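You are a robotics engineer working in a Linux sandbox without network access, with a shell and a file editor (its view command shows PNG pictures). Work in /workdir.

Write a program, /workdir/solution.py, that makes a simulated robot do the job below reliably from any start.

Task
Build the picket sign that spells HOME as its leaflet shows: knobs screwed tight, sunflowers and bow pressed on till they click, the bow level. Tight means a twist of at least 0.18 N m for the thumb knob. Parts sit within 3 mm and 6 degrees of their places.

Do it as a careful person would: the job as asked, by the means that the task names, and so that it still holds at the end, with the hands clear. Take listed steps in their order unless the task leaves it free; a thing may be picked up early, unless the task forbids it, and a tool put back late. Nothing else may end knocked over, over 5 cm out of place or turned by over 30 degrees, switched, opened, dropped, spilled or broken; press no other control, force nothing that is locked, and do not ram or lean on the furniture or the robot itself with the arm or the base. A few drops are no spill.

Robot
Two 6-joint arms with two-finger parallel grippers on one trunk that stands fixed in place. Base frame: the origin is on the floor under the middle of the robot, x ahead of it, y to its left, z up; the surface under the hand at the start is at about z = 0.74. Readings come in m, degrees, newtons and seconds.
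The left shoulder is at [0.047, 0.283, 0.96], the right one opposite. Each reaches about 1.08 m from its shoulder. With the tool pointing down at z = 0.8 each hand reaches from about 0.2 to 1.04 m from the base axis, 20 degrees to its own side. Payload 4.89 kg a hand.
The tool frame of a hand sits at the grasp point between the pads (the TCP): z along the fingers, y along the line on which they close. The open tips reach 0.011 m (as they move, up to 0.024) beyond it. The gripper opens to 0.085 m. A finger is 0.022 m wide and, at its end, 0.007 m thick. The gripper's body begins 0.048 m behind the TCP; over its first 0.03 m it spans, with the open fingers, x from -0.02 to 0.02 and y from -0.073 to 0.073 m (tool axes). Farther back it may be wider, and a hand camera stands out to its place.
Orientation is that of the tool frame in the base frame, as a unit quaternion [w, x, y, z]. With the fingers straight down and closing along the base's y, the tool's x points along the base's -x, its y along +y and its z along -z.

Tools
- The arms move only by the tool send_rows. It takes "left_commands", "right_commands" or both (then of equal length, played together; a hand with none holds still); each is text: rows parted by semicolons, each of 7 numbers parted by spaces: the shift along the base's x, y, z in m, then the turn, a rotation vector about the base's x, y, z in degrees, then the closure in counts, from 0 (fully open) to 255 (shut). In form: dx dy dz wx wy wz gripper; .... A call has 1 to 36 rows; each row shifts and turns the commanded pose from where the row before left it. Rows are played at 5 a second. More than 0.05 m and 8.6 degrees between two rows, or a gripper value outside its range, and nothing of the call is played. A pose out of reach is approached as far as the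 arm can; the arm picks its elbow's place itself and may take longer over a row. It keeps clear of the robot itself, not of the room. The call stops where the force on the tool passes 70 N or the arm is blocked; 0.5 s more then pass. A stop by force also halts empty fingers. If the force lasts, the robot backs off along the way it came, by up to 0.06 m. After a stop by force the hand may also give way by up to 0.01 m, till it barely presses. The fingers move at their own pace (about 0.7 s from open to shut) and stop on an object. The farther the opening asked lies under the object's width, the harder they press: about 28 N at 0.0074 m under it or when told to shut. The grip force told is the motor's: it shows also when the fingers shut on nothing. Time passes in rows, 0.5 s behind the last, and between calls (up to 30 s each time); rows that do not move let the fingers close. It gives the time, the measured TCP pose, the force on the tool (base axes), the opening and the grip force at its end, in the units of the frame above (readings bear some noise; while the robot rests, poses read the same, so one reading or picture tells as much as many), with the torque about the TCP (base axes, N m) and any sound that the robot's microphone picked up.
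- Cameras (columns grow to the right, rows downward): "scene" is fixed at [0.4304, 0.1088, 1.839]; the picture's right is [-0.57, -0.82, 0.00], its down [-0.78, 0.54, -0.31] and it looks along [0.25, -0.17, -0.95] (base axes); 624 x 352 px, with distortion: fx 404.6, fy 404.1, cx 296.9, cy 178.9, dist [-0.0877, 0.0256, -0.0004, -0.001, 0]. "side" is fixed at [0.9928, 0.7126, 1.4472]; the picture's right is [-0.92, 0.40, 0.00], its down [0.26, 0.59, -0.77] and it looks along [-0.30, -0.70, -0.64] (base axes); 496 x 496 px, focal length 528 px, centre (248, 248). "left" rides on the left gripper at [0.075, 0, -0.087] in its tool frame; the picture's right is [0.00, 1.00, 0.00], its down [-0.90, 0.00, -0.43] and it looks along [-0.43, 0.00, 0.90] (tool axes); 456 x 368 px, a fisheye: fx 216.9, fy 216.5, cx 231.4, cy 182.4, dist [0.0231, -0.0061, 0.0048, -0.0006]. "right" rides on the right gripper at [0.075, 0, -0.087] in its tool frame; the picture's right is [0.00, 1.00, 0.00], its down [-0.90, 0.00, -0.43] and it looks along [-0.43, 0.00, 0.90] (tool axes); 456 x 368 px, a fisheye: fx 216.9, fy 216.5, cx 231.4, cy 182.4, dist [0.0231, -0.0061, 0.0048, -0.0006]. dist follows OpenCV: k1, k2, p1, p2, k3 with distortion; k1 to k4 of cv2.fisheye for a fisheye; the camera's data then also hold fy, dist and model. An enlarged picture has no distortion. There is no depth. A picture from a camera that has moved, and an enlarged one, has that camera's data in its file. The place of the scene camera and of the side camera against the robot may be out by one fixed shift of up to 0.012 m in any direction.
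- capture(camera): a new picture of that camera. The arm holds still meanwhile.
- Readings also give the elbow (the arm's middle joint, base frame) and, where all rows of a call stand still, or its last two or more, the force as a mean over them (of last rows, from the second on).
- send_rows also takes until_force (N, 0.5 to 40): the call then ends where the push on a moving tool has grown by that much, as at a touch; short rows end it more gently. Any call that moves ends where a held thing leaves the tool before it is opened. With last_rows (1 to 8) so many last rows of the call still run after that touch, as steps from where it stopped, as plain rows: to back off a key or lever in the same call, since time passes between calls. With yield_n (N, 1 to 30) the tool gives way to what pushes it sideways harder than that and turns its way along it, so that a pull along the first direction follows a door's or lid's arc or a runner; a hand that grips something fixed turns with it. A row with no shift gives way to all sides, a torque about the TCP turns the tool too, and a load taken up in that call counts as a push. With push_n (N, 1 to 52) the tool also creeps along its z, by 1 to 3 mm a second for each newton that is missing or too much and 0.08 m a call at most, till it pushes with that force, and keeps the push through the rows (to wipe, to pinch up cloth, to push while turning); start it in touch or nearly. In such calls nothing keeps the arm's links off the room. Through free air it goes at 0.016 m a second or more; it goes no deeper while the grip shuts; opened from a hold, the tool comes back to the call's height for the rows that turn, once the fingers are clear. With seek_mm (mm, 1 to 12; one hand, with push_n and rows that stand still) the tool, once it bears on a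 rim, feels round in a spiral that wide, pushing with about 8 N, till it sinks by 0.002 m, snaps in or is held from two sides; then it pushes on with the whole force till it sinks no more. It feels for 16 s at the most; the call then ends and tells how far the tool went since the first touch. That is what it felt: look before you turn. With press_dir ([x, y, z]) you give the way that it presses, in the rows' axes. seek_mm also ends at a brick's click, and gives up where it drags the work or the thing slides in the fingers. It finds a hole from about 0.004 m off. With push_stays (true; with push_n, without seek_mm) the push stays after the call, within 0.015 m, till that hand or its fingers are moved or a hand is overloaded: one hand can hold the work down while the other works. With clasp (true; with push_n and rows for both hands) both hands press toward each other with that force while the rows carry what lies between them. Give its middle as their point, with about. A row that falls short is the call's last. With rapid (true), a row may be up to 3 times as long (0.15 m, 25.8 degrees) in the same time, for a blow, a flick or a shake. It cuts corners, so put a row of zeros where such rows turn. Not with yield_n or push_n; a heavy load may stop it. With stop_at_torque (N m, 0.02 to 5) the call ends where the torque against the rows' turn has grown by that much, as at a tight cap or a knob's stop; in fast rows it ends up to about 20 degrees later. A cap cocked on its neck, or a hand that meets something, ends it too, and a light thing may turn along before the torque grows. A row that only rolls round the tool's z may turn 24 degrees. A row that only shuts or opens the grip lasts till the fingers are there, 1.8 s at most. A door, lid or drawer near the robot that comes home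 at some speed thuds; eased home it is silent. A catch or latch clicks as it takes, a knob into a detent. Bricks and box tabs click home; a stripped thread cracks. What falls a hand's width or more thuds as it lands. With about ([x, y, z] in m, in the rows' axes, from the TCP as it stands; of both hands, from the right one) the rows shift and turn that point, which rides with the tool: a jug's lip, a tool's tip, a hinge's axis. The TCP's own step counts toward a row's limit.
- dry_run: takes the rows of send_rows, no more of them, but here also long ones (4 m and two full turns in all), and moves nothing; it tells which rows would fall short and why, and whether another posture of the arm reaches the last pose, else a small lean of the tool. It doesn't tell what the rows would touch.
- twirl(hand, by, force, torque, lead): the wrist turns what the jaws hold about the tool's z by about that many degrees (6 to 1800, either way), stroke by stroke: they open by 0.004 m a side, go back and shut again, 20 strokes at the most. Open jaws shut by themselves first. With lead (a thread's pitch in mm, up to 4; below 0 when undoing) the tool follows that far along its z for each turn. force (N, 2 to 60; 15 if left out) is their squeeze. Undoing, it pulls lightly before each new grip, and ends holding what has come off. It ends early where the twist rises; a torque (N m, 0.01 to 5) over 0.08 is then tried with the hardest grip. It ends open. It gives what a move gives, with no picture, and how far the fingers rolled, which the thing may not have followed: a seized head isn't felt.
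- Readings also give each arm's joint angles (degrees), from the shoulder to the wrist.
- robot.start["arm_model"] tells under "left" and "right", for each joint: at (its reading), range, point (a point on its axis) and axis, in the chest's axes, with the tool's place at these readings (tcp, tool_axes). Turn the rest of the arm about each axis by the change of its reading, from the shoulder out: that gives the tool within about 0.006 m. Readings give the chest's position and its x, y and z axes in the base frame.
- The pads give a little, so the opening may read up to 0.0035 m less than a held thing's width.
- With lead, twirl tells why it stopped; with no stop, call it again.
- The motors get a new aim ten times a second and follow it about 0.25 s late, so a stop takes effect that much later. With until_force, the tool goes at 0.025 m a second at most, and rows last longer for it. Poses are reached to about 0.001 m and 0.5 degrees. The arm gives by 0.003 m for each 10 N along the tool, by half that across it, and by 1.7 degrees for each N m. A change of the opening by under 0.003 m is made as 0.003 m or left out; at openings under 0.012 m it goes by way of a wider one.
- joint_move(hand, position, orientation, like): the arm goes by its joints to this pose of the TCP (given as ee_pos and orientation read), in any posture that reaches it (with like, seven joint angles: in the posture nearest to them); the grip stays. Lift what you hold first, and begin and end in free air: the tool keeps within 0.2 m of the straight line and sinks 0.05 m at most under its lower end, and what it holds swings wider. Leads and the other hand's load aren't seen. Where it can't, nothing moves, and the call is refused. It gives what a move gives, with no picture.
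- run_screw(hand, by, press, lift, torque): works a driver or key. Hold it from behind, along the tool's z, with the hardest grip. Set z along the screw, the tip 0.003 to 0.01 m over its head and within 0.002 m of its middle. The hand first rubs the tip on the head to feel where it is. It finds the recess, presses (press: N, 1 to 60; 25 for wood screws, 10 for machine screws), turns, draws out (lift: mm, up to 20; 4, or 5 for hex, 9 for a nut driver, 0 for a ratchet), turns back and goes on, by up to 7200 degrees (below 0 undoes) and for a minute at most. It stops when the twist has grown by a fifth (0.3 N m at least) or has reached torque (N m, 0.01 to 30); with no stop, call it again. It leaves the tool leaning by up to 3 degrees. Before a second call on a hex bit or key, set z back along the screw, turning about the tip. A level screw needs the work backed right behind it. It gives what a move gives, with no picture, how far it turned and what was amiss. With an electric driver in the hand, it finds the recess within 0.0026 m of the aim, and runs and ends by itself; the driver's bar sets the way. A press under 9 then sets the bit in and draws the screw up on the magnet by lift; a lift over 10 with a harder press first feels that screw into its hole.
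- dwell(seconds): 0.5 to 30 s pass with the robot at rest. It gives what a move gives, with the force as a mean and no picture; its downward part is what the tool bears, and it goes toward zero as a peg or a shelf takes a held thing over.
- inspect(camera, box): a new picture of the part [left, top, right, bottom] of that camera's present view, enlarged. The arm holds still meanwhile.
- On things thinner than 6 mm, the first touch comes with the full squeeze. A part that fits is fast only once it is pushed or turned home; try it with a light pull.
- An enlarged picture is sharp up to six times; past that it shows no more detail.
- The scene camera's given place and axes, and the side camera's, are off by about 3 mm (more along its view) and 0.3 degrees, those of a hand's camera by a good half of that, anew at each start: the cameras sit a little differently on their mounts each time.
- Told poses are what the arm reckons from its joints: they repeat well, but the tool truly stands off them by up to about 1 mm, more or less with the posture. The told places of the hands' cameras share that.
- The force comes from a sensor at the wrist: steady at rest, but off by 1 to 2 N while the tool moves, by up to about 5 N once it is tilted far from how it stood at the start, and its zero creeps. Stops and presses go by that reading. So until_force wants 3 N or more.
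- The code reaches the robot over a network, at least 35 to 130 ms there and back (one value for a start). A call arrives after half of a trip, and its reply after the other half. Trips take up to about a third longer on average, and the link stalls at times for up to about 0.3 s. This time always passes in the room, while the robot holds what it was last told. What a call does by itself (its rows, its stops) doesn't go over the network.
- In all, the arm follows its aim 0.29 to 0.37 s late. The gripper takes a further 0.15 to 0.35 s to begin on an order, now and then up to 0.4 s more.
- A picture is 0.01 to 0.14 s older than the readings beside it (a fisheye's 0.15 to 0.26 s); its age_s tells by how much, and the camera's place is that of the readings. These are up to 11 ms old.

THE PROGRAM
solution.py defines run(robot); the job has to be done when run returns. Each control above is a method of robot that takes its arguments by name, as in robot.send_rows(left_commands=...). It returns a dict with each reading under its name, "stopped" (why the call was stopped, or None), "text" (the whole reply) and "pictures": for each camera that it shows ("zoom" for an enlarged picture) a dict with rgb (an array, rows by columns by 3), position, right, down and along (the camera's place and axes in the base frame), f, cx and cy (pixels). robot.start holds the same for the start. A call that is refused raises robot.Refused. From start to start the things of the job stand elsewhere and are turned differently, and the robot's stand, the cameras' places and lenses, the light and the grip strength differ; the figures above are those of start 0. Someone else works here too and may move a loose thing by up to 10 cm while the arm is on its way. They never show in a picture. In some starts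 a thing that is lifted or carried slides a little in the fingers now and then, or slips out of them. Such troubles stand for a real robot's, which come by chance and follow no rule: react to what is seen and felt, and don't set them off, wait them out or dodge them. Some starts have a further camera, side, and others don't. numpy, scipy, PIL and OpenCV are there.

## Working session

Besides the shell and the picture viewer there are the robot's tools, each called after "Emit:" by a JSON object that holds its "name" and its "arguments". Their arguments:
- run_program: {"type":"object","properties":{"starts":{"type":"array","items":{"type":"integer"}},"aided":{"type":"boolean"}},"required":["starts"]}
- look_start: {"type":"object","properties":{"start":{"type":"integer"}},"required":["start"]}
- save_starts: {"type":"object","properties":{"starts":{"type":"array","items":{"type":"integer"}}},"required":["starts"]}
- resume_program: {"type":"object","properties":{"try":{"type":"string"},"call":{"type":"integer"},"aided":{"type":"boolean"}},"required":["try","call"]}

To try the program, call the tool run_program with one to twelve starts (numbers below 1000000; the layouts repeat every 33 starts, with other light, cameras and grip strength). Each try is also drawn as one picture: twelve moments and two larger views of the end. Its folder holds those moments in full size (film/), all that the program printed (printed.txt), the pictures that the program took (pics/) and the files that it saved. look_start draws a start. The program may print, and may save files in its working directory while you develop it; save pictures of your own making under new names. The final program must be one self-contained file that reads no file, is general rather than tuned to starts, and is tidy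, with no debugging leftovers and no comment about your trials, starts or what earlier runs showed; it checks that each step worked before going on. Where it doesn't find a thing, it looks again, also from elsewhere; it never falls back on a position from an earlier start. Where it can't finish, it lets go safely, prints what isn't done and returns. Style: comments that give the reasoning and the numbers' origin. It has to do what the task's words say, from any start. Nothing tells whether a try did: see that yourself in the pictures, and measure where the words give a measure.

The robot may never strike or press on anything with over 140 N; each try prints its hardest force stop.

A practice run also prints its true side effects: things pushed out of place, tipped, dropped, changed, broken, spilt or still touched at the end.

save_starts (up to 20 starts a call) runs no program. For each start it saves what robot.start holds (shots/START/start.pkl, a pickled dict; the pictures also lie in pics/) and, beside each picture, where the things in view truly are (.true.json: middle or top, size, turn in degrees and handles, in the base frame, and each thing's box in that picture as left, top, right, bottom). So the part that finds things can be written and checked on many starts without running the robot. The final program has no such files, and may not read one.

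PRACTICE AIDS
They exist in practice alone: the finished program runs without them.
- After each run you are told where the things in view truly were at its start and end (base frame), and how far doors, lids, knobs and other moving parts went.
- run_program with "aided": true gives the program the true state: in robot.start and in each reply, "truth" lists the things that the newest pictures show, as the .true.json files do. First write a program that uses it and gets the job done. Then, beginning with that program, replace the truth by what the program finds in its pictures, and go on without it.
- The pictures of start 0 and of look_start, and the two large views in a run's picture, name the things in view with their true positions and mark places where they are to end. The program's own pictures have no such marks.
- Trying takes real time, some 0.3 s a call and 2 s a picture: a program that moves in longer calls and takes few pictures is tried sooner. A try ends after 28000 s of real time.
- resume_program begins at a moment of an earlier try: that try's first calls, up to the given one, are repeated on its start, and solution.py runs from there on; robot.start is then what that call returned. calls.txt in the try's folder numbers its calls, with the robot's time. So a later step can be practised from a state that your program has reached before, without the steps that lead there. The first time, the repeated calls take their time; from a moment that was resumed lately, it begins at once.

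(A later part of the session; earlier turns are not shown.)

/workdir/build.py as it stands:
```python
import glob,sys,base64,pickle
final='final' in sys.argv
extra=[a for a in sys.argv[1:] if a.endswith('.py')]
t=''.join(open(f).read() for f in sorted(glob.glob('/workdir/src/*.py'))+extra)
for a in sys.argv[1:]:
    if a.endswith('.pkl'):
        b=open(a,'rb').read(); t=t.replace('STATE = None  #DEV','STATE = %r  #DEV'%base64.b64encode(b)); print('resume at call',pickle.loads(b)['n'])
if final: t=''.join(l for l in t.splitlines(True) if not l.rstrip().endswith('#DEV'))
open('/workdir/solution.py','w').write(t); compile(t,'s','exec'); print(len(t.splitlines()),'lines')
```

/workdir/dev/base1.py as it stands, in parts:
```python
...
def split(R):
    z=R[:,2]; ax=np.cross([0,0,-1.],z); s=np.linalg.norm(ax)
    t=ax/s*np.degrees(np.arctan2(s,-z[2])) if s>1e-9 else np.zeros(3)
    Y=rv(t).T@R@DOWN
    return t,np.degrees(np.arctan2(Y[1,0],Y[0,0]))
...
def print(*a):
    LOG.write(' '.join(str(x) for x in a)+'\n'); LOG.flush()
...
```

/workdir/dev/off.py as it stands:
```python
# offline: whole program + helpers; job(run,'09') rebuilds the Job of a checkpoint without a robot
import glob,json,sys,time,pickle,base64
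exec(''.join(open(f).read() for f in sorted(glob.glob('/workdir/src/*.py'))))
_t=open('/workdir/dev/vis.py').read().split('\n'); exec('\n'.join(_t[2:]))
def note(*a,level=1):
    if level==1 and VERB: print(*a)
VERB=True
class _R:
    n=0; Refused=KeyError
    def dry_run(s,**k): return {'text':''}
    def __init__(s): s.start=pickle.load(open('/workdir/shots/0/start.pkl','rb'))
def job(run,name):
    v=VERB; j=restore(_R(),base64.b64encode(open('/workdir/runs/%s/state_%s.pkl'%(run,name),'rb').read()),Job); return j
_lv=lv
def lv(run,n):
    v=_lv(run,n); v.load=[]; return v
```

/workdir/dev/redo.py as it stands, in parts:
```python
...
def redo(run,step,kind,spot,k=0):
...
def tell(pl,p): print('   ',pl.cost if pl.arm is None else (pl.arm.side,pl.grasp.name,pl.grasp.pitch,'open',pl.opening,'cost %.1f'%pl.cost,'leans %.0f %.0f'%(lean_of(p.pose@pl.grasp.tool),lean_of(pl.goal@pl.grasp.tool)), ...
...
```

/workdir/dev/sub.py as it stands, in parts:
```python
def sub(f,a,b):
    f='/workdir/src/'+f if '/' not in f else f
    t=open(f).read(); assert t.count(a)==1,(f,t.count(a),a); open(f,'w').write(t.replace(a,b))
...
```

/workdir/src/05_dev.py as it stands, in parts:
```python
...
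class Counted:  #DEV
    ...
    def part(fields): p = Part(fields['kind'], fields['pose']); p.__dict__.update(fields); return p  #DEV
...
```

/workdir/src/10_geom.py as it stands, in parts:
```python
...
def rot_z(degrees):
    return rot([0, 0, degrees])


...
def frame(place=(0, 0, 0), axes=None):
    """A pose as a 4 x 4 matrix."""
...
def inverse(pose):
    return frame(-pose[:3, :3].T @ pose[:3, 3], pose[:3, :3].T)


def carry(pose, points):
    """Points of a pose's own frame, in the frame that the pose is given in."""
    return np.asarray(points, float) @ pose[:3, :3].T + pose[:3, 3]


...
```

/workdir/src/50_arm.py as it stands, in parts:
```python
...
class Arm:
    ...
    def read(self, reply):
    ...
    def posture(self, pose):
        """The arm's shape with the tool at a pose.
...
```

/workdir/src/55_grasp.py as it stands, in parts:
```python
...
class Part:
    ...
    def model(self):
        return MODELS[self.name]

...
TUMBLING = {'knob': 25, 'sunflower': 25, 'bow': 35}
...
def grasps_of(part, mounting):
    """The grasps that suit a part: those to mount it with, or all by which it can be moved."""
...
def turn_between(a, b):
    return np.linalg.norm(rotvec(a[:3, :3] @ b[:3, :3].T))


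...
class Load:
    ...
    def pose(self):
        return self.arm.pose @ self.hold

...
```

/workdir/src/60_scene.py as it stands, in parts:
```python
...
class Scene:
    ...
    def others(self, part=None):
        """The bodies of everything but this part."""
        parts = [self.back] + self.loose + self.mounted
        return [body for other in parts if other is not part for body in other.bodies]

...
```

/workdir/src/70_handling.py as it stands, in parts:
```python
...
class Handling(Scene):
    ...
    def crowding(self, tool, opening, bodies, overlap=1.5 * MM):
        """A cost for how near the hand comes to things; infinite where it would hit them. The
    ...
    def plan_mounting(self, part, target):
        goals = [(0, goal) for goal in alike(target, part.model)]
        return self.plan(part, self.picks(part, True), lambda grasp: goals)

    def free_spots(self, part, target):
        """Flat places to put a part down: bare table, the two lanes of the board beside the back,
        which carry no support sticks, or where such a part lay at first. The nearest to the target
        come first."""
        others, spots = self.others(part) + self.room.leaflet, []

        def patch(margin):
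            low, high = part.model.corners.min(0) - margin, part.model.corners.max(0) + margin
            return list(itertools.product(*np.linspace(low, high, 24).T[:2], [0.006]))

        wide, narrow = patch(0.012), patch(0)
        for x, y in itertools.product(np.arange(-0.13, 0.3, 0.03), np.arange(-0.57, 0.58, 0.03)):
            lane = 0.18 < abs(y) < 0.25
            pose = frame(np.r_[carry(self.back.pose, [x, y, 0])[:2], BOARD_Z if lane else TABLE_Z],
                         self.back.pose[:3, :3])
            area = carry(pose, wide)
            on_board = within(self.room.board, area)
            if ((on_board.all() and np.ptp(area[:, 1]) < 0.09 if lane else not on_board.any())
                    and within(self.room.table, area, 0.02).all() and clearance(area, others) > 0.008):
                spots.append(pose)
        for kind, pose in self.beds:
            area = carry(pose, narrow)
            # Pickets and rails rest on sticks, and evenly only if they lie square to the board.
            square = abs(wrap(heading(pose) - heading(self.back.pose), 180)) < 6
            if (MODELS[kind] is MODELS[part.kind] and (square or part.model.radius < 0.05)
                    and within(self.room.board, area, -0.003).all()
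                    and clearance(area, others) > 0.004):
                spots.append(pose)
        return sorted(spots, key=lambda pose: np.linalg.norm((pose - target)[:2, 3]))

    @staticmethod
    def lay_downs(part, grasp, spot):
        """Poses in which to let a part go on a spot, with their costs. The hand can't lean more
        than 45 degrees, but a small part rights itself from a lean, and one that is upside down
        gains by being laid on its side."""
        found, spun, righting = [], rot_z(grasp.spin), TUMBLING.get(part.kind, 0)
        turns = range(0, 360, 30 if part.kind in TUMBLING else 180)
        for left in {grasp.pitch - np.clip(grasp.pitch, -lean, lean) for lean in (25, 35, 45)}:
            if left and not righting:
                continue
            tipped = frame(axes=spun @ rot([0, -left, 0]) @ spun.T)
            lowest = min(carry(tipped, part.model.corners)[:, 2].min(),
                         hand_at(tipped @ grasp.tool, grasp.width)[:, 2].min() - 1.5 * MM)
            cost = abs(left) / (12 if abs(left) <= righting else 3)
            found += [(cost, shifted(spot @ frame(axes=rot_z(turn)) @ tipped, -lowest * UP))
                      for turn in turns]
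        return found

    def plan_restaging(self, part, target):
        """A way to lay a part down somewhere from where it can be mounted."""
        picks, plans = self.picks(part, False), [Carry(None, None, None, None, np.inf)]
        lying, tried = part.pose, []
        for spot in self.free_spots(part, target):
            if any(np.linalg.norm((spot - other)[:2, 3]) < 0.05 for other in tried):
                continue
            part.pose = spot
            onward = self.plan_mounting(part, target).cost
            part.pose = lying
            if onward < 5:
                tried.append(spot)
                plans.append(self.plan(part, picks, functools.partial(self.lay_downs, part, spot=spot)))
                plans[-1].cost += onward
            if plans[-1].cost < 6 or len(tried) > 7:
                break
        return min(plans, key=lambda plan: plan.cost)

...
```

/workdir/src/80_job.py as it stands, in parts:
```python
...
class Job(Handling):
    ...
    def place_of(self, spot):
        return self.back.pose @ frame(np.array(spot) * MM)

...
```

```bash
cd /workdir && awk '/^STEP 3/{p=1} /^STEP 4/{p=0} p{print}' runs/023_start35/log.txt | cut -c1-200 | grep -vE "stock|shows|flat|refit|in hand" | head -30; echo; grep -E "^STEP 1[0-9]|TEST|FIND|sign search|AGAIN|LEVEL|NOT|[A-Z]{5,}" runs/023_start36/log.txt | cut -c1-150 | head -70;  awk '/^STEP 18/{p=1} p{print}' runs/023_start36/log.txt | cut -c1-200 | grep -vE "stock|shows|flat|refit|in hand" | tail -16
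```

```text
STEP 3 green picket (0, -99.0, 0) t 283.4
    refind [(0.89, [8.0, -6.0], 160.0)]
  located green picket [ 710.7 -501.6  750.6] tilt 8.3 head 162.09 share 0.67 views 64 
  plan RESTAGE right (180, 52, 0, [0.0, -0.0, 0.0]) pitch -10 open 68 cost 2.6 goal [ 683. -366.  757.] tilt 0.0 head 180.00
    MOVED
    refind [(0.89, [-24.0, -93.0], 165.0)]
  located green picket [ 677.8 -596.4  740.1] tilt 0.0 head 163.45 share 0.75 views 68 
  plan RESTAGE right (270, 15.6, 0, [-0.0, -0.0, 0.0]) pitch 20 open 32 cost 6.8 goal [ 683. -366.  757.] tilt 0.0 head 180.00
    gripped 0.0158 hold [-5.  -0.5 36. ] tilt 160.1 head 90.03
    refind [(0.97, [11.0, 0.0], 180.0)]
  located green picket [ 682.9 -366.1  757.4] tilt 0.0 head -179.99 share 0.73 views 75 
  plan RESTAGE right (180, 52, 0, [-0.0, 0.0, 0.0]) pitch 0 open 68 cost 1.7 goal [ 683. -366.  757.] tilt 0.0 head 180.00
    gripped 0.0521 hold [-0.3 -0.1 22.1] tilt 179.8 head -0.40
    refind [(0.97, [11.0, 0.0], 180.0)]
  located green picket [ 682.9 -365.6  757.1] tilt 0.0 head -179.99 share 0.72 views 82 
  plan RESTAGE right (180, 52, 0, [0.0, 0.0, 0.0]) pitch 0 open 68 cost 1.7 goal [ 683. -366.  757.] tilt 0.0 head 180.00
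    gripped 0.0521 hold [ 0.3  0.2 23.1] tilt 179.9 head 0.20
    refind [(0.97, [11.0, 0.0], 180.0)]
  located green picket [ 683.2 -366.9  757. ] tilt 0.1 head -179.98 share 0.72 views 89 
  plan RESTAGE right (180, 52, 0, [0.0, 0.0, 0.0]) pitch 0 open 68 cost 1.7 goal [ 683. -366.  757.] tilt 0.0 head 180.00
    gripped 0.0521 hold [ 0.1 -0.1 22.9] tilt 179.8 head 0.31
    refind [(0.97, [11.0, 0.0], 180.0)]
  located green picket [ 682.4 -365.5  757. ] tilt 0.0 head 179.70 share 0.70 views 96 
  plan RESTAGE right (180, 52, 0, [-0.0, 0.0, 0.0]) pitch 0 open 68 cost 1.7 goal [ 683. -366.  757.] tilt 0.0 head 180.00
    gripped 0.0521 hold [-0.1 -0.8 23. ] tilt 179.8 head -0.45
    refind [(0.97, [11.0, 0.0], 180.0)]
  located green picket [ 682.7 -365.8  757.4] tilt 0.0 head -179.88 share 0.69 views 103 
  plan RESTAGE right (180, 52, 0, [0.0, -0.0, 0.0]) pitch 0 open 68 cost 1.7 goal [ 683. -366.  757.] tilt 0.0 head 180.00
    gripped 0.0521 hold [-0.2  0.2 22.6] tilt 179.6 head 0.17
    refind [(0.97, [11.0, 0.0], 180.0)]

    TEST SHIFT 60 -70 8 true [687.2 -14.8 763. ] tilt 0.1 head 0.19
    sign search [-7.93  8.43 -0.01] turn -0.97 share 0.06 163
    FIND SIGN ['[689.4 -14.6 763. ] tilt 0.0 head 0.19']
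    sign search [-2.75 -0.54 -0.05] turn -0.03 share 0.44 652
    TEST SHIFT -50 60 -10 true [687.2 -14.8 763. ] tilt 0.0 head 0.12
    sign search [ 4.02 -9.6  -0.01] turn -0.60 share 0.07 212
    FIND SIGN ['[683.1 -14.9 763. ] tilt 0.0 head 0.12']
    sign search [ 3.68  0.1  -0.1 ] turn -0.06 share 0.39 912
    TEST SHIFT 20 90 5 true [687.2 -14.7 763. ] tilt 0.0 head 0.16
    sign search [-6.98 -0.84 -0.02] turn 0.48 share 0.08 353
    FIND SIGN ['[687.  -14.7 763. ] tilt 0.0 head -0.84']
    sign search [ 0.73 -0.18 -0.16] turn 0.98 share 0.52 1478
    MOVED
    TEST SHIFT -30 -80 0 true [685.8 -12.9 763. ] tilt 0.0 head 0.62
    sign search [ 3.69 -4.35 -0.05] turn -0.07 share 0.17 345
    FIND SIGN ['[684.6 -11.3 763. ] tilt 0.0 head 0.62']
    sign search [ 0.9  -2.   -0.07] turn -0.13 share 0.59 1566
STEP 10 sunflower (62.0, 33.0, 18.0) t 1399.7
    AGAIN
STEP 11 sunflower (-62.0, 33.0, 18.0) t 1468.8
    TEST SHIFT 12 9 2 true [685.6 -13.4 763. ] tilt 0.0 head 0.49
    sign search [-6.21 -8.62 -0.  ] turn -2.02 share 0.30 338
    host 185 [1.28 0.13 0.  ] share 0.14 53 UNSEEN
    FIND SIGN ['[685.3 -12.9 763. ] tilt 0.0 head 0.46']
    sign search [ 0.17 -0.13 -0.1 ] turn -0.09 share 0.57 1555
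STEP 12 sunflower (62.0, -33.0, 18.0) t 1569.3
STEP 13 sunflower (-62.0, -33.0, 18.0) t 1630.6
STEP 14 H (0, 99.0, 9.0) t 1684.6
    TEST SHIFT 80 30 12 true [685.7 -12.6 763. ] tilt 0.0 head 0.26
    sign search [ 5.95  2.16 -0.  ] turn 0.14 share 0.08 382
    FIND SIGN ['[683.5 -12.3 763. ] tilt 0.0 head 0.26']
    sign search [ 2.05 -1.07  0.1 ] turn 0.08 share 0.59 1334
STEP 15 wreath (0, 33.0, 9.0) t 1783.2
STEP 16 M (0, -33.0, 9.0) t 1836.7
    TEST SHIFT 0 66 0 true [685.5 -12.9 763. ] tilt 0.0 head 0.39
    host 259 [-0.32 -0.27 -0.  ] share 0.18 163 UNSEEN
    FIND SIGN ['[685.6 -12.5 763. ] tilt 0.0 head 0.25']
    sign search [-0.53 -0.3  -0.16] turn 0.07 share 0.61 1167
STEP 17 E (0, -99.0, 9.0) t 1939.7
STEP 18 bow (18.0, 33.0, 34.7) t 1990.0
    TEST SHIFT -25 -20 -5 true [685.5 -12.8 763. ] tilt 0.0 head 0.26
    sign search [-3.26  1.93 -0.  ] turn -2.33 share 0.10 406
    FIND SIGN ['[684.6 -12.9 763. ] tilt 0.0 head -0.74']
    sign search [ 0.83 -0.3   0.07] turn 1.06 share 0.54 1056
    AGAIN
    LEVEL BOW
    FIND SIGN ['[684.6 -12.9 763. ] tilt 0.0 head -0.74']
    sign search [ 0.83 -0.3   0.07] turn 1.06 share 0.54 1056
    sign [292] [-0.02  0.35 -0.  ] turn 0.00 share 0.63 400
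    host 294 [-0.36 -0.28 -0.01] share 0.84 145 
    down: height 0.0 off [ 0.01 -0.34] force [ 0.9 -1.1  0.4] True 
    sign [295] [0.18 0.15 0.01] turn 0.05 share 0.68 581
    check 296 [-1.1  -0.72] turn 7.96 shares [0.8]
    AGAIN
    press: sunk 1.7 force [-0.53  1.49 17.27] snap
    sign [298] [-0.1  -0.12  0.18] turn -0.03 share 0.67 594
    check 299 [-1.21 -0.49] turn 7.98 shares [0.8]
    LEVEL BOW
    sign [301] [ 0.36 -0.19  0.13] turn 0.07 share 0.68 588
    check 302 [-1.32 -0.83] turn 0.31 shares [0.69]
    sign [304, 305] [-0.2   0.05  0.13] turn -0.03 share 0.63 625
    sign [306, 307] [-0.35  0.23  0.06] turn -0.08 share 0.65 591
```

```bash
cd /workdir && cat > /tmp/a.py <<'EOF'
exec(open('/workdir/dev/redo.py').read().split("if __name__")[0])
j=job('023_start35','03'); p=[q for q in j.loose if q.kind=='green picket'][0]
p.pose=frame([.683,-.366,.757],rot_z(180)); T=j.place_of((0,-99,0))
for a in j.arms:
  print(a.side,a.base,a.bound)
  for g in grasps_of(p,True):
    if g.pitch in(0,20) and g.name[2]==0: print(g.name,g.pitch,[np.round(a.posture(q@g.tool),2) for q in (p.pose,T)], j.crowding(p.pose@g.tool,g.width+.008,j.others(p)),j.crowding(T@g.tool,g.width+.004,j.others(p)))
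EOF
python3 /tmp/a.py
```

```text
left [0.0599 0.42   0.9599] 0.6620000000000001
(0, 52, 0, [0.0, 0.0, 0.0]) 0 [array([   1.1 ,  -43.92, -136.08,   -0.13,    0.95]), array([  0.96, -32.15,  32.15,   0.07,   0.96])] 0.0 1.6786000456522459
(0, 52, 0, [0.0, 0.0, 0.0]) 20 [array([   1.03,  -47.69, -134.09,   -0.13,    0.92]), array([  1.06, -29.32,  27.82,   0.07,   0.98])] 0.0 1.7273925062796522
(180, 52, 0, [0.0, 0.0, 0.0]) 0 [array([  1.1 , -43.92,  43.92,  -0.13,   0.95]), array([   0.96,  -32.15, -147.85,    0.07,    0.96])] 0.0 1.6786000456522459
(180, 52, 0, [0.0, 0.0, 0.0]) 20 [array([  1.17, -40.57,  38.82,  -0.13,   0.97]), array([   0.88,  -35.48, -146.19,    0.07,    0.92])] 0.0 1.727336250450028
(0, 15.6, 0, [0.0, 0.0, 0.0]) 0 [array([   1.1 ,  -43.92, -136.08,   -0.13,    0.96]), array([  0.96, -32.15,  32.15,   0.07,   0.97])] 0.0 0.0
(180, 15.6, 0, [0.0, 0.0, 0.0]) 0 [array([  1.1 , -43.92,  43.92,  -0.13,   0.96]), array([   0.96,  -32.15, -147.85,    0.07,    0.97])] 0.0 0.0
(90, 15.6, 0, [0.0, 0.0, 0.0]) 0 [array([  1.1 , -43.92, -46.08,  -0.13,   0.96]), array([  0.96, -32.15, 122.15,   0.07,   0.97])] 0.0 0.0
(90, 15.6, 0, [0.0, 0.0, 0.0]) 20 [array([  1.19, -47.42, -40.81,  -0.22,   0.98]), array([  0.89, -26.9 , 118.37,   0.16,   0.94])] 0.0 0.0
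(270, 15.6, 0, [0.0, 0.0, 0.0]) 0 [array([  1.1 , -43.92, 133.92,  -0.13,   0.96]), array([  0.96, -32.15, -57.85,   0.07,   0.97])] 0.0 0.0
(270, 15.6, 0, [0.0, 0.0, 0.0]) 20 [array([  1.01, -39.92, 131.68,  -0.04,   0.93]), array([  1.04, -36.8 , -51.48,  -0.02,   0.98])] 0.0 0.0
right [ 0.0603 -0.42    0.9599] 0.689
(0, 52, 0, [0.0, 0.0, 0.0]) 0 [array([   0.63,   -7.43, -172.57,    0.56,    0.95]), array([  0.75,  10.04, -10.04,   0.38,   0.96])] 0.0 1.6786000456522459
(0, 52, 0, [0.0, 0.0, 0.0]) 20 [array([   0.52,   -8.69, -171.83,    0.55,    0.91]), array([ 0.87,  8.93, -8.4 ,  0.38,  0.98])] 0.0 1.7273925062796522
(180, 52, 0, [0.0, 0.0, 0.0]) 0 [array([ 0.63, -7.43,  7.43,  0.56,  0.95]), array([  0.75,  10.04, 169.96,   0.38,   0.96])] 0.0 1.6786000456522459
(180, 52, 0, [0.0, 0.0, 0.0]) 20 [array([ 0.75, -6.49,  6.1 ,  0.56,  0.97]), array([  0.65,  11.46, 169.21,   0.38,   0.91])] 0.0 1.727336250450028
(0, 15.6, 0, [0.0, 0.0, 0.0]) 0 [array([   0.63,   -7.43, -172.57,    0.56,    0.96]), array([  0.75,  10.04, -10.04,   0.38,   0.97])] 0.0 0.0
(180, 15.6, 0, [0.0, 0.0, 0.0]) 0 [array([ 0.63, -7.43,  7.43,  0.56,  0.96]), array([  0.75,  10.04, 169.96,   0.38,   0.97])] 0.0 0.0
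(90, 15.6, 0, [0.0, 0.0, 0.0]) 0 [array([  0.63,  -7.43, -82.57,   0.56,   0.96]), array([ 0.75, 10.04, 79.96,  0.38,  0.97])] 0.0 0.0
(90, 15.6, 0, [0.0, 0.0, 0.0]) 20 [array([  0.63, -15.72, -73.33,   0.63,   0.96]), array([ 0.8 , 16.92, 72.06,  0.3 ,  0.97])] 0.0 0.0
(270, 15.6, 0, [0.0, 0.0, 0.0]) 0 [array([ 0.63, -7.43, 97.43,  0.56,  0.96]), array([   0.75,   10.04, -100.04,    0.38,    0.97])] 0.0 0.0
(270, 15.6, 0, [0.0, 0.0, 0.0]) 20 [array([ 0.65,  0.92, 89.02,  0.48,  0.95]), array([  0.72,   2.69, -92.86,   0.46,   0.95])] 0.0 0.0
```

```bash
cd /workdir && cat > /tmp/e1.py <<'EOF'
exec(open('/workdir/dev/sub.py').read())
F='40_survey.py'; A='50_arm.py'; G='55_grasp.py'; H='70_handling.py'; J='80_job.py'; S='60_scene.py'
sub(H,'''        return sorted(spots, key=lambda pose: np.linalg.norm((pose - target)[:2, 3]))
''','''        if part.model.period == 360:  # the wrist's stops may allow one way round only
            middle = frame(part.model.middle)
            spots += [pose @ middle @ frame(axes=rot_z(180)) @ inverse(middle) for pose in spots]
        return sorted(spots, key=lambda pose: np.linalg.norm(
            carry(pose, part.model.middle)[:2] - target[:2, 3]) + turn_between(pose, target) / 9000)
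''')
sub(H,"turns = range(0, 360, 30 if part.kind in TUMBLING else 180)","turns = range(0, 360, 30 if part.kind in TUMBLING else part.model.period)")
sub(H,"if any(np.linalg.norm((spot - other)[:2, 3]) < 0.05 for other in tried):","if any(np.linalg.norm(spot - other) < 0.05 for other in tried):")
sub(H,"if plans[-1].cost < 6 or len(tried) > 7:","if plans[-1].cost < 6 or len(tried) > 9:")
EOF
python3 /tmp/e1.py; cat > /tmp/a.py <<'EOF'
exec(open('/workdir/dev/redo.py').read().split("if __name__")[0])
j=job('023_start35','03'); p=[q for q in j.loose if q.kind=='green picket'][0]
T=j.place_of((0,-99,0))
for pose in (frame([.683,-.366,.757],rot_z(180)),frame([.6778,-.5964,.74],rot_z(163.4)),frame([.7,-.45,.757],rot_z(185))):
    p.pose=pose; t=time.time(); tell(j.plan_mounting(p,T),p); tell(j.plan_restaging(p,T),p); print(time.time()-t)
EOF
python3 /tmp/a.py; python3 dev/redo.py 2>&1 | grep -vE "refind|flat"
```

```text
    ('right', (90, 15.6, 0, [0.0, 0.0, 0.0]), 0, 'open', 0.0316, 'cost 8.2', 'leans 0 0', '[ 737.34 -163.98  763.  ] tilt 0.00 head 0.00')
    ('right', (90, 15.6, 0, [0.0, 0.0, 0.0]), 0, 'open', 0.0316, 'cost 4.9', 'leans 0 0', '[ 683. -366.  757.] tilt 0.00 head 0.00')
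0.6947500705718994
    ('right', (270, 15.6, 0, [0.0, 0.0, 0.0]), 15, 'open', 0.0316, 'cost 9.7', 'leans 15 15', '[ 737.34 -163.98  763.  ] tilt 0.00 head 0.00')
    ('right', (270, 15.6, 0, [0.0, 0.0, 0.0]), 20, 'open', 0.0316, 'cost 7.1', 'leans 20 20', '[ 683. -366.  757.] tilt 0.00 head 0.00')
4.245746612548828
    ('right', (0, 52, 0, [0.0, 0.0, 0.0]), 0, 'open', 0.068, 'cost 2.6', 'leans 0 0', '[ 737.34 -163.98  763.  ] tilt 0.00 head 0.00')
    ('right', (0, 52, 0, [0.0, 0.0, 0.0]), 0, 'open', 0.068, 'cost 2.6', 'leans 0 0', '[ 683. -366.  757.] tilt 0.00 head 0.00')
0.6765439510345459
('015_start1', 3, 'green picket', (0, -99, 0)) [ 680.94 -394.98  753.65] tilt 19.09 head 3.48
    ('right', (270, 15.6, 0, [0.0, 0.0, 0.0]), -20, 'open', 0.0316, 'cost 9.0', 'leans 2 20', '[633.   -77.05 763.  ] tilt 0.00 head 0.12')
    ('right', (270, 15.6, 0, [0.0, 0.0, 0.0]), -20, 'open', 0.0316, 'cost 6.1', 'leans 2 20', '[ 580. -278.  757.] tilt 0.00 head 0.00')
    t 0.1 7.4
('015_start13', 3, 'green picket', (0, -99, 0)) [607.72 162.45 763.52] tilt 32.41 head -16.02
    ('left', (0, 52, -40, [-0.0, -2.1, 3.4]), 0, 'open', 0.068, 'cost 6.0', 'leans 32 0', '[ 636.4 -114.1  763. ] tilt 0.00 head -0.26')
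    ('left', (90, 15.6, 0, [-0.0, -0.0, 0.0]), -20, 'open', 0.0316, 'cost 6.2', 'leans 12 20', '[587. 287. 757.] tilt 0.00 head 0.00')
    t 0.6 7.6
('015_start8', 7, 'knob', (-62, 99, 18)) [604.69 177.47 743.32] tilt 0.06 head 3.84
    ('left', (0, 27.2, 0, [0.0, -0.0, 0.0]), 0, 'open', 0.0432, 'cost 0.1', 'leans 0 0', '[725.32  34.25 781.  ] tilt 0.00 head 0.36')
    ('left', (0, 27.2, 0, [0.0, -0.0, 0.0]), 0, 'open', 0.0432, 'cost 0.3', 'leans 0 0', '[716.81 115.2  749.  ] tilt 0.00 head -29.64')
    t 0.0 0.7
('015_start18', 9, 'knob', (-62, -99, 18)) [ 696.89 -555.02  743.23] tilt 17.52 head -6.83
    inf
    ('right', (180, 27.2, 0, [-0.0, 0.0, 0.0]), 10, 'open', 0.0432, 'cost 1.1', 'leans 8 10', '[ 636.11 -323.35  749.  ] tilt 0.00 head -150.03')
    t 0.0 0.9
('015_start8', 4, 'rail', (62, 0, 9)) [950.08 -64.46 756.89] tilt 0.25 head -0.02
    ('right', (90, 26, -66, [-0.0, -0.0, 0.0]), -15, 'open', 0.042, 'cost 6.4', 'leans 15 15', '[849.16 -65.21 772.  ] tilt 0.00 head 0.19')
    inf
    t 0.1 0.6
('015_start4', 18, 'bow', (18, 33, 34.7)) [890.25 265.55 741.38] tilt 0.08 head 169.36
    ('left', (180, 46, 0, [0.0, 0.0, 0.0]), 10, 'open', 0.062, 'cost 1.7', 'leans 10 10', '[702.47  70.43 797.7 ] tilt 0.00 head 179.65')
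    ('left', (180, 46, 0, [0.0, 0.0, 0.0]), 10, 'open', 0.062, 'cost 1.7', 'leans 10 10', '[705.56 247.42 749.  ] tilt 0.00 head 179.65')
    t 0.1 0.6
    inf
    ('left', (180, 46, 0, [-0.0, 0.0, -6.0]), 80, 'open', 0.062, 'cost 11.6', 'leans 10 45', '[705.56 247.42 760.97] tilt 35.00 head 179.65')
    t 0.0 2.6
    inf
    ('left', (180, 46, 0, [2.0, 0.0, 0.0]), -80, 'open', 0.062, 'cost 9.0', 'leans 10 45', '[705.56 247.42 754.9 ] tilt 35.00 head 149.65')
    t 0.0 2.2
    inf
    ('left', (180, 46, 0, [-0.0, 0.0, -4.0]), -170, 'open', 0.062, 'cost 48.6', 'leans 10 45', '[705.56 247.42 762.11] tilt 125.00 head -30.35')
    t 0.0 3.8
```

```bash
cd /workdir && python3 build.py
```

```text
2270 lines
```

Emit:
{"name": "run_program", "arguments": {"starts": [33,34,35,37,38,39,41,43,46,48]}}

```text
start 33: the program ran to its end; ended at 1785 s after 820 calls; force stops 0; side effects: none; picture: runs/024_start33/film.png
truly, at the start (base frame, m): sign back middle [0.7, -0.015, 0.769], turned -90.0 degrees; white picket middle [0.646, 0.37, 0.765], turned -90.0 degrees; green picket middle [0.646, 0.285, 0.765], turned -90.0 degrees; white picket middle [0.646, -0.315, 0.765], turned -90.0 degrees; green picket middle [0.646, -0.4, 0.765], turned -90.0 degrees; cross rail middle [0.547, -0.015, 0.761], turned -90.0 degrees; cross rail middle [0.85, -0.015, 0.761], turned -90.0 degrees; letter h plaque middle [0.877, 0.279, 0.757], turned 34.0 degrees; wreath plaque middle [0.82, 0.37, 0.765], turned -90.0 degrees; letter m plaque middle [0.843, -0.289, 0.757], turned -79.0 degrees; letter e plaque middle [0.901, -0.382, 0.753], turned -111.0 degrees; thumb knob middle [0.546, 0.159, 0.758], turned -160.0 degrees; sunflower button middle [0.69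, 0.195, 0.759], turned -90.0 degrees; thumb knob middle [0.613, 0.221, 0.758], turned -156.0 degrees; sunflower button middle [0.755, 0.195, 0.759], turned -90.0 degrees; thumb knob middle [0.538, -0.21, 0.758], turned -124.0 degrees
truly, at the end (base frame, m): sign back middle [0.699, -0.014, 0.769], turned -90.0 degrees; white picket middle [0.697, 0.085, 0.771], turned -90.0 degrees; green picket middle [0.698, 0.018, 0.771], turned -90.0 degrees; white picket middle [0.698, -0.047, 0.771], turned -90.0 degrees; green picket middle [0.698, -0.114, 0.771], turned -90.0 degrees; cross rail middle [0.624, -0.015, 0.776], turned -89.0 degrees; cross rail middle [0.748, -0.013, 0.776], turned -90.0 degrees; letter h plaque middle [0.686, 0.085, 0.78], turned 91.0 degrees; wreath plaque middle [0.686, 0.018, 0.788], turned -91.0 degrees; letter m plaque middle [0.686, -0.048, 0.78], turned -90.0 degrees; letter e plaque middle [0.687, -0.114, 0.78], turned -90.0 degrees; thumb knob middle [0.623, 0.085, 0.79], turned 175.0 degrees; sunflower button middle [0.624, 0.019, 0.792], turned -90.0 degrees; thumb knob middle [0.747, 0.085, 0.79], turned -173.0 degrees; sunflower button middle [0.748, 0.019, 0.792], turned -89.0 degrees; thumb knob middle [0.624, -0.113, 0.79], turned -145.0 degrees
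The sign is finished.

start 34: the program ran to its end; ended at 1911 s after 881 calls; force stops 0; side effects: none; picture: runs/024_start34/film.png
truly, at the start (base frame, m): sign back middle [0.647, 0.021, 0.769], turned -90.0 degrees; white picket middle [0.598, 0.424, 0.765], turned 82.0 degrees; green picket middle [0.607, 0.324, 0.765], turned -98.0 degrees; white picket middle [0.593, -0.279, 0.765], turned -90.0 degrees; green picket middle [0.692, -0.398, 0.761], turned -86.0 degrees; cross rail middle [0.493, 0.021, 0.761], turned -90.0 degrees; cross rail middle [0.796, 0.021, 0.761], turned -90.0 degrees; letter h plaque middle [0.766, 0.321, 0.757], turned -90.0 degrees; wreath plaque middle [0.766, 0.406, 0.765], turned -90.0 degrees; letter m plaque middle [0.869, -0.224, 0.748], turned -88.0 degrees; letter e plaque middle [0.894, -0.36, 0.748], turned 109.0 degrees; thumb knob middle [0.487, 0.191, 0.758], turned -173.0 degrees; sunflower button middle [0.62, 0.203, 0.759], turned 75.0 degrees; thumb knob middle [0.571, 0.231, 0.758], turned -90.0 degrees; sunflower button middle [0.691, 0.247, 0.759], turned -12.0 degrees; thumb knob middle [0.606, -0.174, 0.758], turned 158.0 degrees
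truly, at the end (base frame, m): sign back middle [0.644, 0.023, 0.769], turned -90.0 degrees; white picket middle [0.643, 0.122, 0.771], turned -90.0 degrees; green picket middle [0.642, 0.056, 0.771], turned -90.0 degrees; white picket middle [0.643, -0.01, 0.771], turned -90.0 degrees; green picket middle [0.642, -0.076, 0.771], turned -90.0 degrees; cross rail middle [0.569, 0.023, 0.776], turned -90.0 degrees; cross rail middle [0.693, 0.023, 0.776], turned -90.0 degrees; letter h plaque middle [0.631, 0.122, 0.78], turned -90.0 degrees; wreath plaque middle [0.63, 0.055, 0.788], turned -90.0 degrees; letter m plaque middle [0.631, -0.01, 0.78], turned -91.0 degrees; letter e plaque middle [0.631, -0.075, 0.78], turned -91.0 degrees; thumb knob middle [0.569, 0.122, 0.79], turned 166.0 degrees; sunflower button middle [0.693, 0.056, 0.792], turned 75.0 degrees; thumb knob middle [0.693, 0.122, 0.79], turned -109.0 degrees; sunflower button middle [0.569, 0.056, 0.792], turned -13.0 degrees; thumb knob middle [0.692, -0.076, 0.79], turned 136.0 degrees
The sign is finished.

start 35: the program ran to its end; ended at 1895 s after 927 calls; force stops 0; side effects: none; picture: runs/024_start35/film.png
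truly, at the start (base frame, m): sign back middle [0.75, -0.065, 0.769], turned -90.0 degrees; white picket middle [0.696, 0.32, 0.765], turned -90.0 degrees; green picket middle [0.696, 0.235, 0.765], turned -90.0 degrees; white picket middle [0.697, -0.365, 0.765], turned -90.0 degrees; green picket middle [0.7, -0.499, 0.759], turned 72.0 degrees; cross rail middle [0.597, -0.065, 0.761], turned -90.0 degrees; cross rail middle [0.9, -0.065, 0.761], turned -90.0 degrees; letter h plaque middle [0.908, 0.228, 0.757], turned -88.0 degrees; wreath plaque middle [0.87, 0.32, 0.765], turned -90.0 degrees; letter m plaque middle [0.933, -0.271, 0.755], turned 177.0 degrees; letter e plaque middle [0.967, -0.376, 0.748], turned 178.0 degrees; thumb knob middle [0.607, 0.126, 0.758], turned -102.0 degrees; sunflower button middle [0.74, 0.145, 0.759], turned -90.0 degrees; thumb knob middle [0.574, 0.173, 0.758], turned -88.0 degrees; sunflower button middle [0.658, 0.141, 0.759], turned 83.0 degrees; thumb knob middle [0.597, -0.26, 0.758], turned -67.0 degrees
truly, at the end (base frame, m): sign back middle [0.75, -0.063, 0.769], turned -90.0 degrees; white picket middle [0.749, 0.036, 0.771], turned -90.0 degrees; green picket middle [0.749, -0.03, 0.771], turned -91.0 degrees; white picket middle [0.748, -0.096, 0.771], turned -91.0 degrees; green picket middle [0.747, -0.162, 0.771], turned -90.0 degrees; cross rail middle [0.674, -0.062, 0.776], turned -90.0 degrees; cross rail middle [0.799, -0.064, 0.776], turned -90.0 degrees; letter h plaque middle [0.737, 0.035, 0.78], turned -90.0 degrees; wreath plaque middle [0.737, -0.031, 0.788], turned -90.0 degrees; letter m plaque middle [0.737, -0.096, 0.78], turned -90.0 degrees; letter e plaque middle [0.735, -0.162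, 0.78], turned -90.0 degrees; thumb knob middle [0.799, 0.035, 0.79], turned -126.0 degrees; sunflower button middle [0.799, -0.031, 0.792], turned -90.0 degrees; thumb knob middle [0.675, 0.036, 0.79], turned -113.0 degrees; sunflower button middle [0.675, -0.03, 0.792], turned 83.0 degrees; thumb knob middle [0.674, -0.162, 0.79], turned -83.0 degrees
The sign is finished.

start 37: the program ran to its end; ended at 1906 s after 994 calls; force stops 0; side effects: none; picture: runs/024_start37/film.png
truly, at the start (base frame, m): sign back middle [0.7, 0.035, 0.769], turned -90.0 degrees; white picket middle [0.609, 0.431, 0.765], turned 80.0 degrees; green picket middle [0.646, 0.335, 0.765], turned -90.0 degrees; white picket middle [0.703, -0.26, 0.765], turned -103.0 degrees; green picket middle [0.719, -0.37, 0.765], turned -84.0 degrees; cross rail middle [0.547, 0.035, 0.761], turned -90.0 degrees; cross rail middle [0.85, 0.035, 0.761], turned -90.0 degrees; letter h plaque middle [0.82, 0.335, 0.757], turned -90.0 degrees; wreath plaque middle [0.855, 0.42, 0.765], turned -63.0 degrees; letter m plaque middle [0.886, -0.367, 0.755], turned -81.0 degrees; letter e plaque middle [1.026, -0.208, 0.748], turned -26.0 degrees; thumb knob middle [0.557, 0.256, 0.758], turned -2.0 degrees; sunflower button middle [0.696, 0.253, 0.759], turned -4.0 degrees; thumb knob middle [0.55, 0.212, 0.758], turned -26.0 degrees; sunflower button middle [0.755, 0.245, 0.759], turned -90.0 degrees; thumb knob middle [0.523, -0.15, 0.758], turned 71.0 degrees
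truly, at the end (base frame, m): sign back middle [0.699, 0.035, 0.769], turned -91.0 degrees; white picket middle [0.698, 0.134, 0.771], turned -91.0 degrees; green picket middle [0.697, 0.068, 0.771], turned -91.0 degrees; white picket middle [0.697, 0.003, 0.771], turned -91.0 degrees; green picket middle [0.695, -0.064, 0.771], turned -91.0 degrees; cross rail middle [0.623, 0.037, 0.776], turned -91.0 degrees; cross rail middle [0.747, 0.035, 0.776], turned -91.0 degrees; letter h plaque middle [0.687, 0.134, 0.78], turned -91.0 degrees; wreath plaque middle [0.685, 0.068, 0.788], turned -91.0 degrees; letter m plaque middle [0.685, 0.004, 0.78], turned -91.0 degrees; letter e plaque middle [0.683, -0.064, 0.78], turned -91.0 degrees; thumb knob middle [0.625, 0.136, 0.79], turned -22.0 degrees; sunflower button middle [0.624, 0.07, 0.792], turned -6.0 degrees; thumb knob middle [0.749, 0.134, 0.79], turned -48.0 degrees; sunflower button middle [0.748, 0.068, 0.792], turned -92.0 degrees; thumb knob middle [0.621, -0.062, 0.79], turned 49.0 degrees
The sign is finished.

start 38: the program ran to its end; ended at 1768 s after 793 calls; force stops 0; side effects: none; picture: runs/024_start38/film.png
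truly, at the start (base frame, m): sign back middle [0.6, -0.015, 0.769], turned -90.0 degrees; white picket middle [0.546, 0.37, 0.765], turned -90.0 degrees; green picket middle [0.546, 0.285, 0.765], turned -90.0 degrees; white picket middle [0.546, -0.315, 0.765], turned -90.0 degrees; green picket middle [0.54, -0.45, 0.758], turned -124.0 degrees; cross rail middle [0.447, -0.015, 0.761], turned -90.0 degrees; cross rail middle [0.75, -0.015, 0.761], turned -90.0 degrees; letter h plaque middle [0.773, 0.294, 0.757], turned 139.0 degrees; wreath plaque middle [0.72, 0.37, 0.765], turned -90.0 degrees; letter m plaque middle [0.829, -0.294, 0.748], turned -63.0 degrees; letter e plaque middle [0.82, -0.406, 0.748], turned -56.0 degrees; thumb knob middle [0.471, 0.21, 0.758], turned 175.0 degrees; sunflower button middle [0.419, 0.225, 0.759], turned 4.0 degrees; thumb knob middle [0.565, 0.214, 0.758], turned 35.0 degrees; sunflower button middle [0.655, 0.195, 0.759], turned -90.0 degrees; thumb knob middle [0.435, -0.236, 0.758], turned 142.0 degrees
truly, at the end (base frame, m): sign back middle [0.6, -0.014, 0.769], turned -90.0 degrees; white picket middle [0.598, 0.085, 0.771], turned -90.0 degrees; green picket middle [0.598, 0.019, 0.771], turned -90.0 degrees; white picket middle [0.597, -0.047, 0.771], turned -90.0 degrees; green picket middle [0.598, -0.113, 0.771], turned -90.0 degrees; cross rail middle [0.525, -0.014, 0.776], turned -90.0 degrees; cross rail middle [0.649, -0.014, 0.776], turned -90.0 degrees; letter h plaque middle [0.587, 0.085, 0.78], turned 90.0 degrees; wreath plaque middle [0.586, 0.019, 0.788], turned -90.0 degrees; letter m plaque middle [0.586, -0.047, 0.78], turned -90.0 degrees; letter e plaque middle [0.587, -0.113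, 0.78], turned -91.0 degrees; thumb knob middle [0.524, 0.085, 0.79], turned 146.0 degrees; sunflower button middle [0.524, 0.019, 0.792], turned 5.0 degrees; thumb knob middle [0.648, 0.085, 0.79], turned 11.0 degrees; sunflower button middle [0.648, 0.019, 0.792], turned -88.0 degrees; thumb knob middle [0.524, -0.113, 0.79], turned 118.0 degrees
The sign is finished.

start 39: the program ran to its end; ended at 1870 s after 847 calls; force stops 0; side effects: none; picture: runs/024_start39/film.png
truly, at the start (base frame, m): sign back middle [0.7, -0.015, 0.769], turned -90.0 degrees; white picket middle [0.663, 0.373, 0.765], turned 90.0 degrees; green picket middle [0.647, 0.285, 0.765], turned -90.0 degrees; white picket middle [0.646, -0.315, 0.765], turned -90.0 degrees; green picket middle [0.646, -0.4, 0.765], turned -90.0 degrees; cross rail middle [0.547, -0.015, 0.761], turned -90.0 degrees; cross rail middle [0.85, -0.015, 0.761], turned -90.0 degrees; letter h plaque middle [0.82, 0.285, 0.757], turned -90.0 degrees; wreath plaque middle [0.88, 0.38, 0.764], turned 142.0 degrees; letter m plaque middle [0.823, -0.224, 0.757], turned 152.0 degrees; letter e plaque middle [0.888, -0.424, 0.755], turned 44.0 degrees; thumb knob middle [0.507, 0.278, 0.753], turned 176.0 degrees; sunflower button middle [0.628, 0.171, 0.759], turned 5.0 degrees; thumb knob middle [0.55, 0.228, 0.758], turned 100.0 degrees; sunflower button middle [0.755, 0.195, 0.759], turned -90.0 degrees; thumb knob middle [0.537, -0.206, 0.758], turned 85.0 degrees
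truly, at the end (base frame, m): sign back middle [0.699, -0.013, 0.769], turned -90.0 degrees; white picket middle [0.699, 0.086, 0.771], turned -91.0 degrees; green picket middle [0.698, 0.02, 0.771], turned -90.0 degrees; white picket middle [0.697, -0.045, 0.771], turned -91.0 degrees; green picket middle [0.697, -0.112, 0.771], turned -90.0 degrees; cross rail middle [0.624, -0.012, 0.776], turned -90.0 degrees; cross rail middle [0.748, -0.014, 0.776], turned -90.0 degrees; letter h plaque middle [0.687, 0.086, 0.78], turned -91.0 degrees; wreath plaque middle [0.687, 0.019, 0.788], turned -90.0 degrees; letter m plaque middle [0.686, -0.046, 0.78], turned -91.0 degrees; letter e plaque middle [0.685, -0.113, 0.78], turned -90.0 degrees; thumb knob middle [0.624, 0.087, 0.79], turned 158.0 degrees; sunflower button middle [0.624, 0.021, 0.792], turned 5.0 degrees; thumb knob middle [0.748, 0.086, 0.79], turned 79.0 degrees; sunflower button middle [0.748, 0.02, 0.792], turned -91.0 degrees; thumb knob middle [0.623, -0.111, 0.79], turned 57.0 degrees
The sign is finished.

start 41: the program ran to its end; ended at 2004 s after 974 calls; force stops 0; side effects: none; picture: runs/024_start41/film.png
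truly, at the start (base frame, m): sign back middle [0.8, -0.065, 0.769], turned -90.0 degrees; white picket middle [0.746, 0.32, 0.765], turned -90.0 degrees; green picket middle [0.746, 0.235, 0.765], turned -90.0 degrees; white picket middle [0.747, -0.365, 0.765], turned -90.0 degrees; green picket middle [0.776, -0.49, 0.761], turned -52.0 degrees; cross rail middle [0.647, -0.065, 0.761], turned -90.0 degrees; cross rail middle [0.95, -0.065, 0.761], turned -90.0 degrees; letter h plaque middle [0.921, 0.226, 0.757], turned 9.0 degrees; wreath plaque middle [0.942, 0.311, 0.765], turned 59.0 degrees; letter m plaque middle [0.996, -0.482, 0.754], turned -65.0 degrees; letter e plaque middle [0.958, -0.304, 0.757], turned 94.0 degrees; thumb knob middle [0.721, 0.157, 0.758], turned -65.0 degrees; sunflower button middle [0.79, 0.145, 0.759], turned -90.0 degrees; thumb knob middle [0.606, 0.178, 0.753], turned 134.0 degrees; sunflower button middle [0.855, 0.145, 0.759], turned -90.0 degrees; thumb knob middle [0.617, -0.309, 0.758], turned -115.0 degrees
truly, at the end (base frame, m): sign back middle [0.799, -0.062, 0.769], turned -90.0 degrees; white picket middle [0.797, 0.037, 0.771], turned -90.0 degrees; green picket middle [0.797, -0.029, 0.771], turned -90.0 degrees; white picket middle [0.796, -0.095, 0.771], turned -90.0 degrees; green picket middle [0.797, -0.161, 0.771], turned -90.0 degrees; cross rail middle [0.723, -0.062, 0.776], turned -90.0 degrees; cross rail middle [0.847, -0.062, 0.776], turned -90.0 degrees; letter h plaque middle [0.785, 0.037, 0.78], turned 90.0 degrees; wreath plaque middle [0.786, -0.029, 0.788], turned -90.0 degrees; letter m plaque middle [0.784, -0.095, 0.78], turned -90.0 degrees; letter e plaque middle [0.785,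 -0.161, 0.78], turned -90.0 degrees; thumb knob middle [0.847, 0.038, 0.79], turned -86.0 degrees; sunflower button middle [0.723, -0.029, 0.792], turned -90.0 degrees; thumb knob middle [0.723, 0.037, 0.79], turned 152.0 degrees; sunflower button middle [0.847, -0.028, 0.792], turned -90.0 degrees; thumb knob middle [0.723, -0.161, 0.79], turned 76.0 degrees
The sign is finished.

start 43: the program ran to its end; ended at 1771 s after 829 calls; force stops 0; side effects: none; picture: runs/024_start43/film.png
truly, at the start (base frame, m): sign back middle [0.7, -0.015, 0.769], turned -90.0 degrees; white picket middle [0.646, 0.37, 0.765], turned -90.0 degrees; green picket middle [0.646, 0.285, 0.765], turned -90.0 degrees; white picket middle [0.646, -0.315, 0.765], turned -90.0 degrees; green picket middle [0.672, -0.395, 0.763], turned 88.0 degrees; cross rail middle [0.547, -0.015, 0.761], turned -90.0 degrees; cross rail middle [0.85, -0.015, 0.761], turned -90.0 degrees; letter h plaque middle [0.82, 0.285, 0.757], turned -90.0 degrees; wreath plaque middle [0.802, 0.369, 0.765], turned 99.0 degrees; letter m plaque middle [0.951, -0.299, 0.748], turned -129.0 degrees; letter e plaque middle [0.849, -0.283, 0.757], turned 89.0 degrees; thumb knob middle [0.549, 0.154, 0.758], turned -103.0 degrees; sunflower button middle [0.69, 0.195, 0.759], turned -90.0 degrees; thumb knob middle [0.625, 0.195, 0.758], turned -90.0 degrees; sunflower button middle [0.755, 0.195, 0.759], turned -90.0 degrees; thumb knob middle [0.577, -0.255, 0.758], turned -17.0 degrees
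truly, at the end (base frame, m): sign back middle [0.698, -0.014, 0.769], turned -91.0 degrees; white picket middle [0.697, 0.086, 0.771], turned -91.0 degrees; green picket middle [0.697, 0.019, 0.771], turned -91.0 degrees; white picket middle [0.696, -0.047, 0.771], turned -90.0 degrees; green picket middle [0.696, -0.113, 0.771], turned -91.0 degrees; cross rail middle [0.623, -0.013, 0.776], turned -91.0 degrees; cross rail middle [0.747, -0.015, 0.776], turned -91.0 degrees; letter h plaque middle [0.686, 0.086, 0.78], turned -91.0 degrees; wreath plaque middle [0.686, 0.019, 0.788], turned -91.0 degrees; letter m plaque middle [0.684, -0.046, 0.78], turned -90.0 degrees; letter e plaque middle [0.685, -0.113, 0.78], turned -90.0 degrees; thumb knob middle [0.624, 0.086, 0.79], turned -124.0 degrees; sunflower button middle [0.623, 0.02, 0.792], turned -91.0 degrees; thumb knob middle [0.748, 0.085, 0.79], turned -106.0 degrees; sunflower button middle [0.747, 0.019, 0.792], turned -91.0 degrees; thumb knob middle [0.622, -0.112, 0.79], turned -41.0 degrees
The sign is finished.

start 46: the program ran to its end; ended at 1810 s after 888 calls; force stops 0; side effects: none; picture: runs/024_start46/film.png
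truly, at the start (base frame, m): sign back middle [0.65, -0.015, 0.769], turned -90.0 degrees; white picket middle [0.597, 0.37, 0.765], turned -90.0 degrees; green picket middle [0.597, 0.285, 0.765], turned -90.0 degrees; white picket middle [0.597, -0.315, 0.765], turned -90.0 degrees; green picket middle [0.612, -0.4, 0.765], turned -90.0 degrees; cross rail middle [0.497, -0.015, 0.761], turned -90.0 degrees; cross rail middle [0.8, -0.015, 0.761], turned -90.0 degrees; letter h plaque middle [0.78, 0.29, 0.757], turned 64.0 degrees; wreath plaque middle [0.83, 0.37, 0.764], turned -96.0 degrees; letter m plaque middle [0.8, -0.211, 0.757], turned -153.0 degrees; letter e plaque middle [0.82, -0.37, 0.757], turned -92.0 degrees; thumb knob middle [0.456, 0.328, 0.753], turned -96.0 degrees; sunflower button middle [0.631, 0.219, 0.759], turned -152.0 degrees; thumb knob middle [0.568, 0.158, 0.758], turned -100.0 degrees; sunflower button middle [0.705, 0.195, 0.759], turned -90.0 degrees; thumb knob middle [0.5, -0.197, 0.758], turned -167.0 degrees
truly, at the end (base frame, m): sign back middle [0.648, -0.013, 0.769], turned -91.0 degrees; white picket middle [0.647, 0.086, 0.771], turned -90.0 degrees; green picket middle [0.647, 0.019, 0.771], turned -91.0 degrees; white picket middle [0.646, -0.046, 0.771], turned -91.0 degrees; green picket middle [0.645, -0.112, 0.771], turned -91.0 degrees; cross rail middle [0.573, -0.012, 0.776], turned -91.0 degrees; cross rail middle [0.696, -0.014, 0.776], turned -91.0 degrees; letter h plaque middle [0.636, 0.086, 0.78], turned 90.0 degrees; wreath plaque middle [0.635, 0.02, 0.788], turned -90.0 degrees; letter m plaque middle [0.635, -0.046, 0.78], turned -91.0 degrees; letter e plaque middle [0.634, -0.112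, 0.78], turned -90.0 degrees; thumb knob middle [0.573, 0.087, 0.79], turned 139.0 degrees; sunflower button middle [0.573, 0.021, 0.792], turned -154.0 degrees; thumb knob middle [0.697, 0.085, 0.79], turned -118.0 degrees; sunflower button middle [0.697, 0.019, 0.792], turned -91.0 degrees; thumb knob middle [0.571, -0.111, 0.79], turned 164.0 degrees
The sign is finished.

start 48: the program ran to its end; ended at 1863 s after 824 calls; force stops 0; side effects: none; picture: runs/024_start48/film.png
truly, at the start (base frame, m): sign back middle [0.75, -0.015, 0.769], turned -90.0 degrees; white picket middle [0.696, 0.37, 0.765], turned -90.0 degrees; green picket middle [0.696, 0.285, 0.765], turned -90.0 degrees; white picket middle [0.697, -0.315, 0.765], turned -90.0 degrees; green picket middle [0.697, -0.4, 0.765], turned -90.0 degrees; cross rail middle [0.597, -0.015, 0.761], turned -90.0 degrees; cross rail middle [0.9, -0.015, 0.761], turned -90.0 degrees; letter h plaque middle [0.87, 0.285, 0.757], turned -90.0 degrees; wreath plaque middle [0.908, 0.384, 0.765], turned -44.0 degrees; letter m plaque middle [1.031, -0.39, 0.748], turned -17.0 degrees; letter e plaque middle [0.911, -0.325, 0.757], turned -58.0 degrees; thumb knob middle [0.574, 0.184, 0.758], turned -172.0 degrees; sunflower button middle [0.738, 0.214, 0.759], turned 149.0 degrees; thumb knob middle [0.663, 0.219, 0.758], turned -119.0 degrees; sunflower button middle [0.805, 0.195, 0.759], turned -90.0 degrees; thumb knob middle [0.577, -0.204, 0.758], turned 152.0 degrees
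truly, at the end (base frame, m): sign back middle [0.748, -0.014, 0.769], turned -90.0 degrees; white picket middle [0.747, 0.085, 0.771], turned -90.0 degrees; green picket middle [0.746, 0.019, 0.771], turned -90.0 degrees; white picket middle [0.746, -0.047, 0.771], turned -90.0 degrees; green picket middle [0.746, -0.113, 0.771], turned -90.0 degrees; cross rail middle [0.673, -0.014, 0.776], turned -90.0 degrees; cross rail middle [0.797, -0.014, 0.776], turned -90.0 degrees; letter h plaque middle [0.735, 0.084, 0.78], turned -90.0 degrees; wreath plaque middle [0.735, 0.019, 0.788], turned -90.0 degrees; letter m plaque middle [0.735, -0.046, 0.78], turned -90.0 degrees; letter e plaque middle [0.735, -0.113, 0.78], turned -90.0 degrees; thumb knob middle [0.673, 0.085, 0.79], turned 168.0 degrees; sunflower button middle [0.673, 0.019, 0.792], turned 149.0 degrees; thumb knob middle [0.797, 0.085, 0.79], turned -142.0 degrees; sunflower button middle [0.797, 0.019, 0.792], turned -91.0 degrees; thumb knob middle [0.672, -0.113, 0.79], turned 125.0 degrees
The sign is finished.
```

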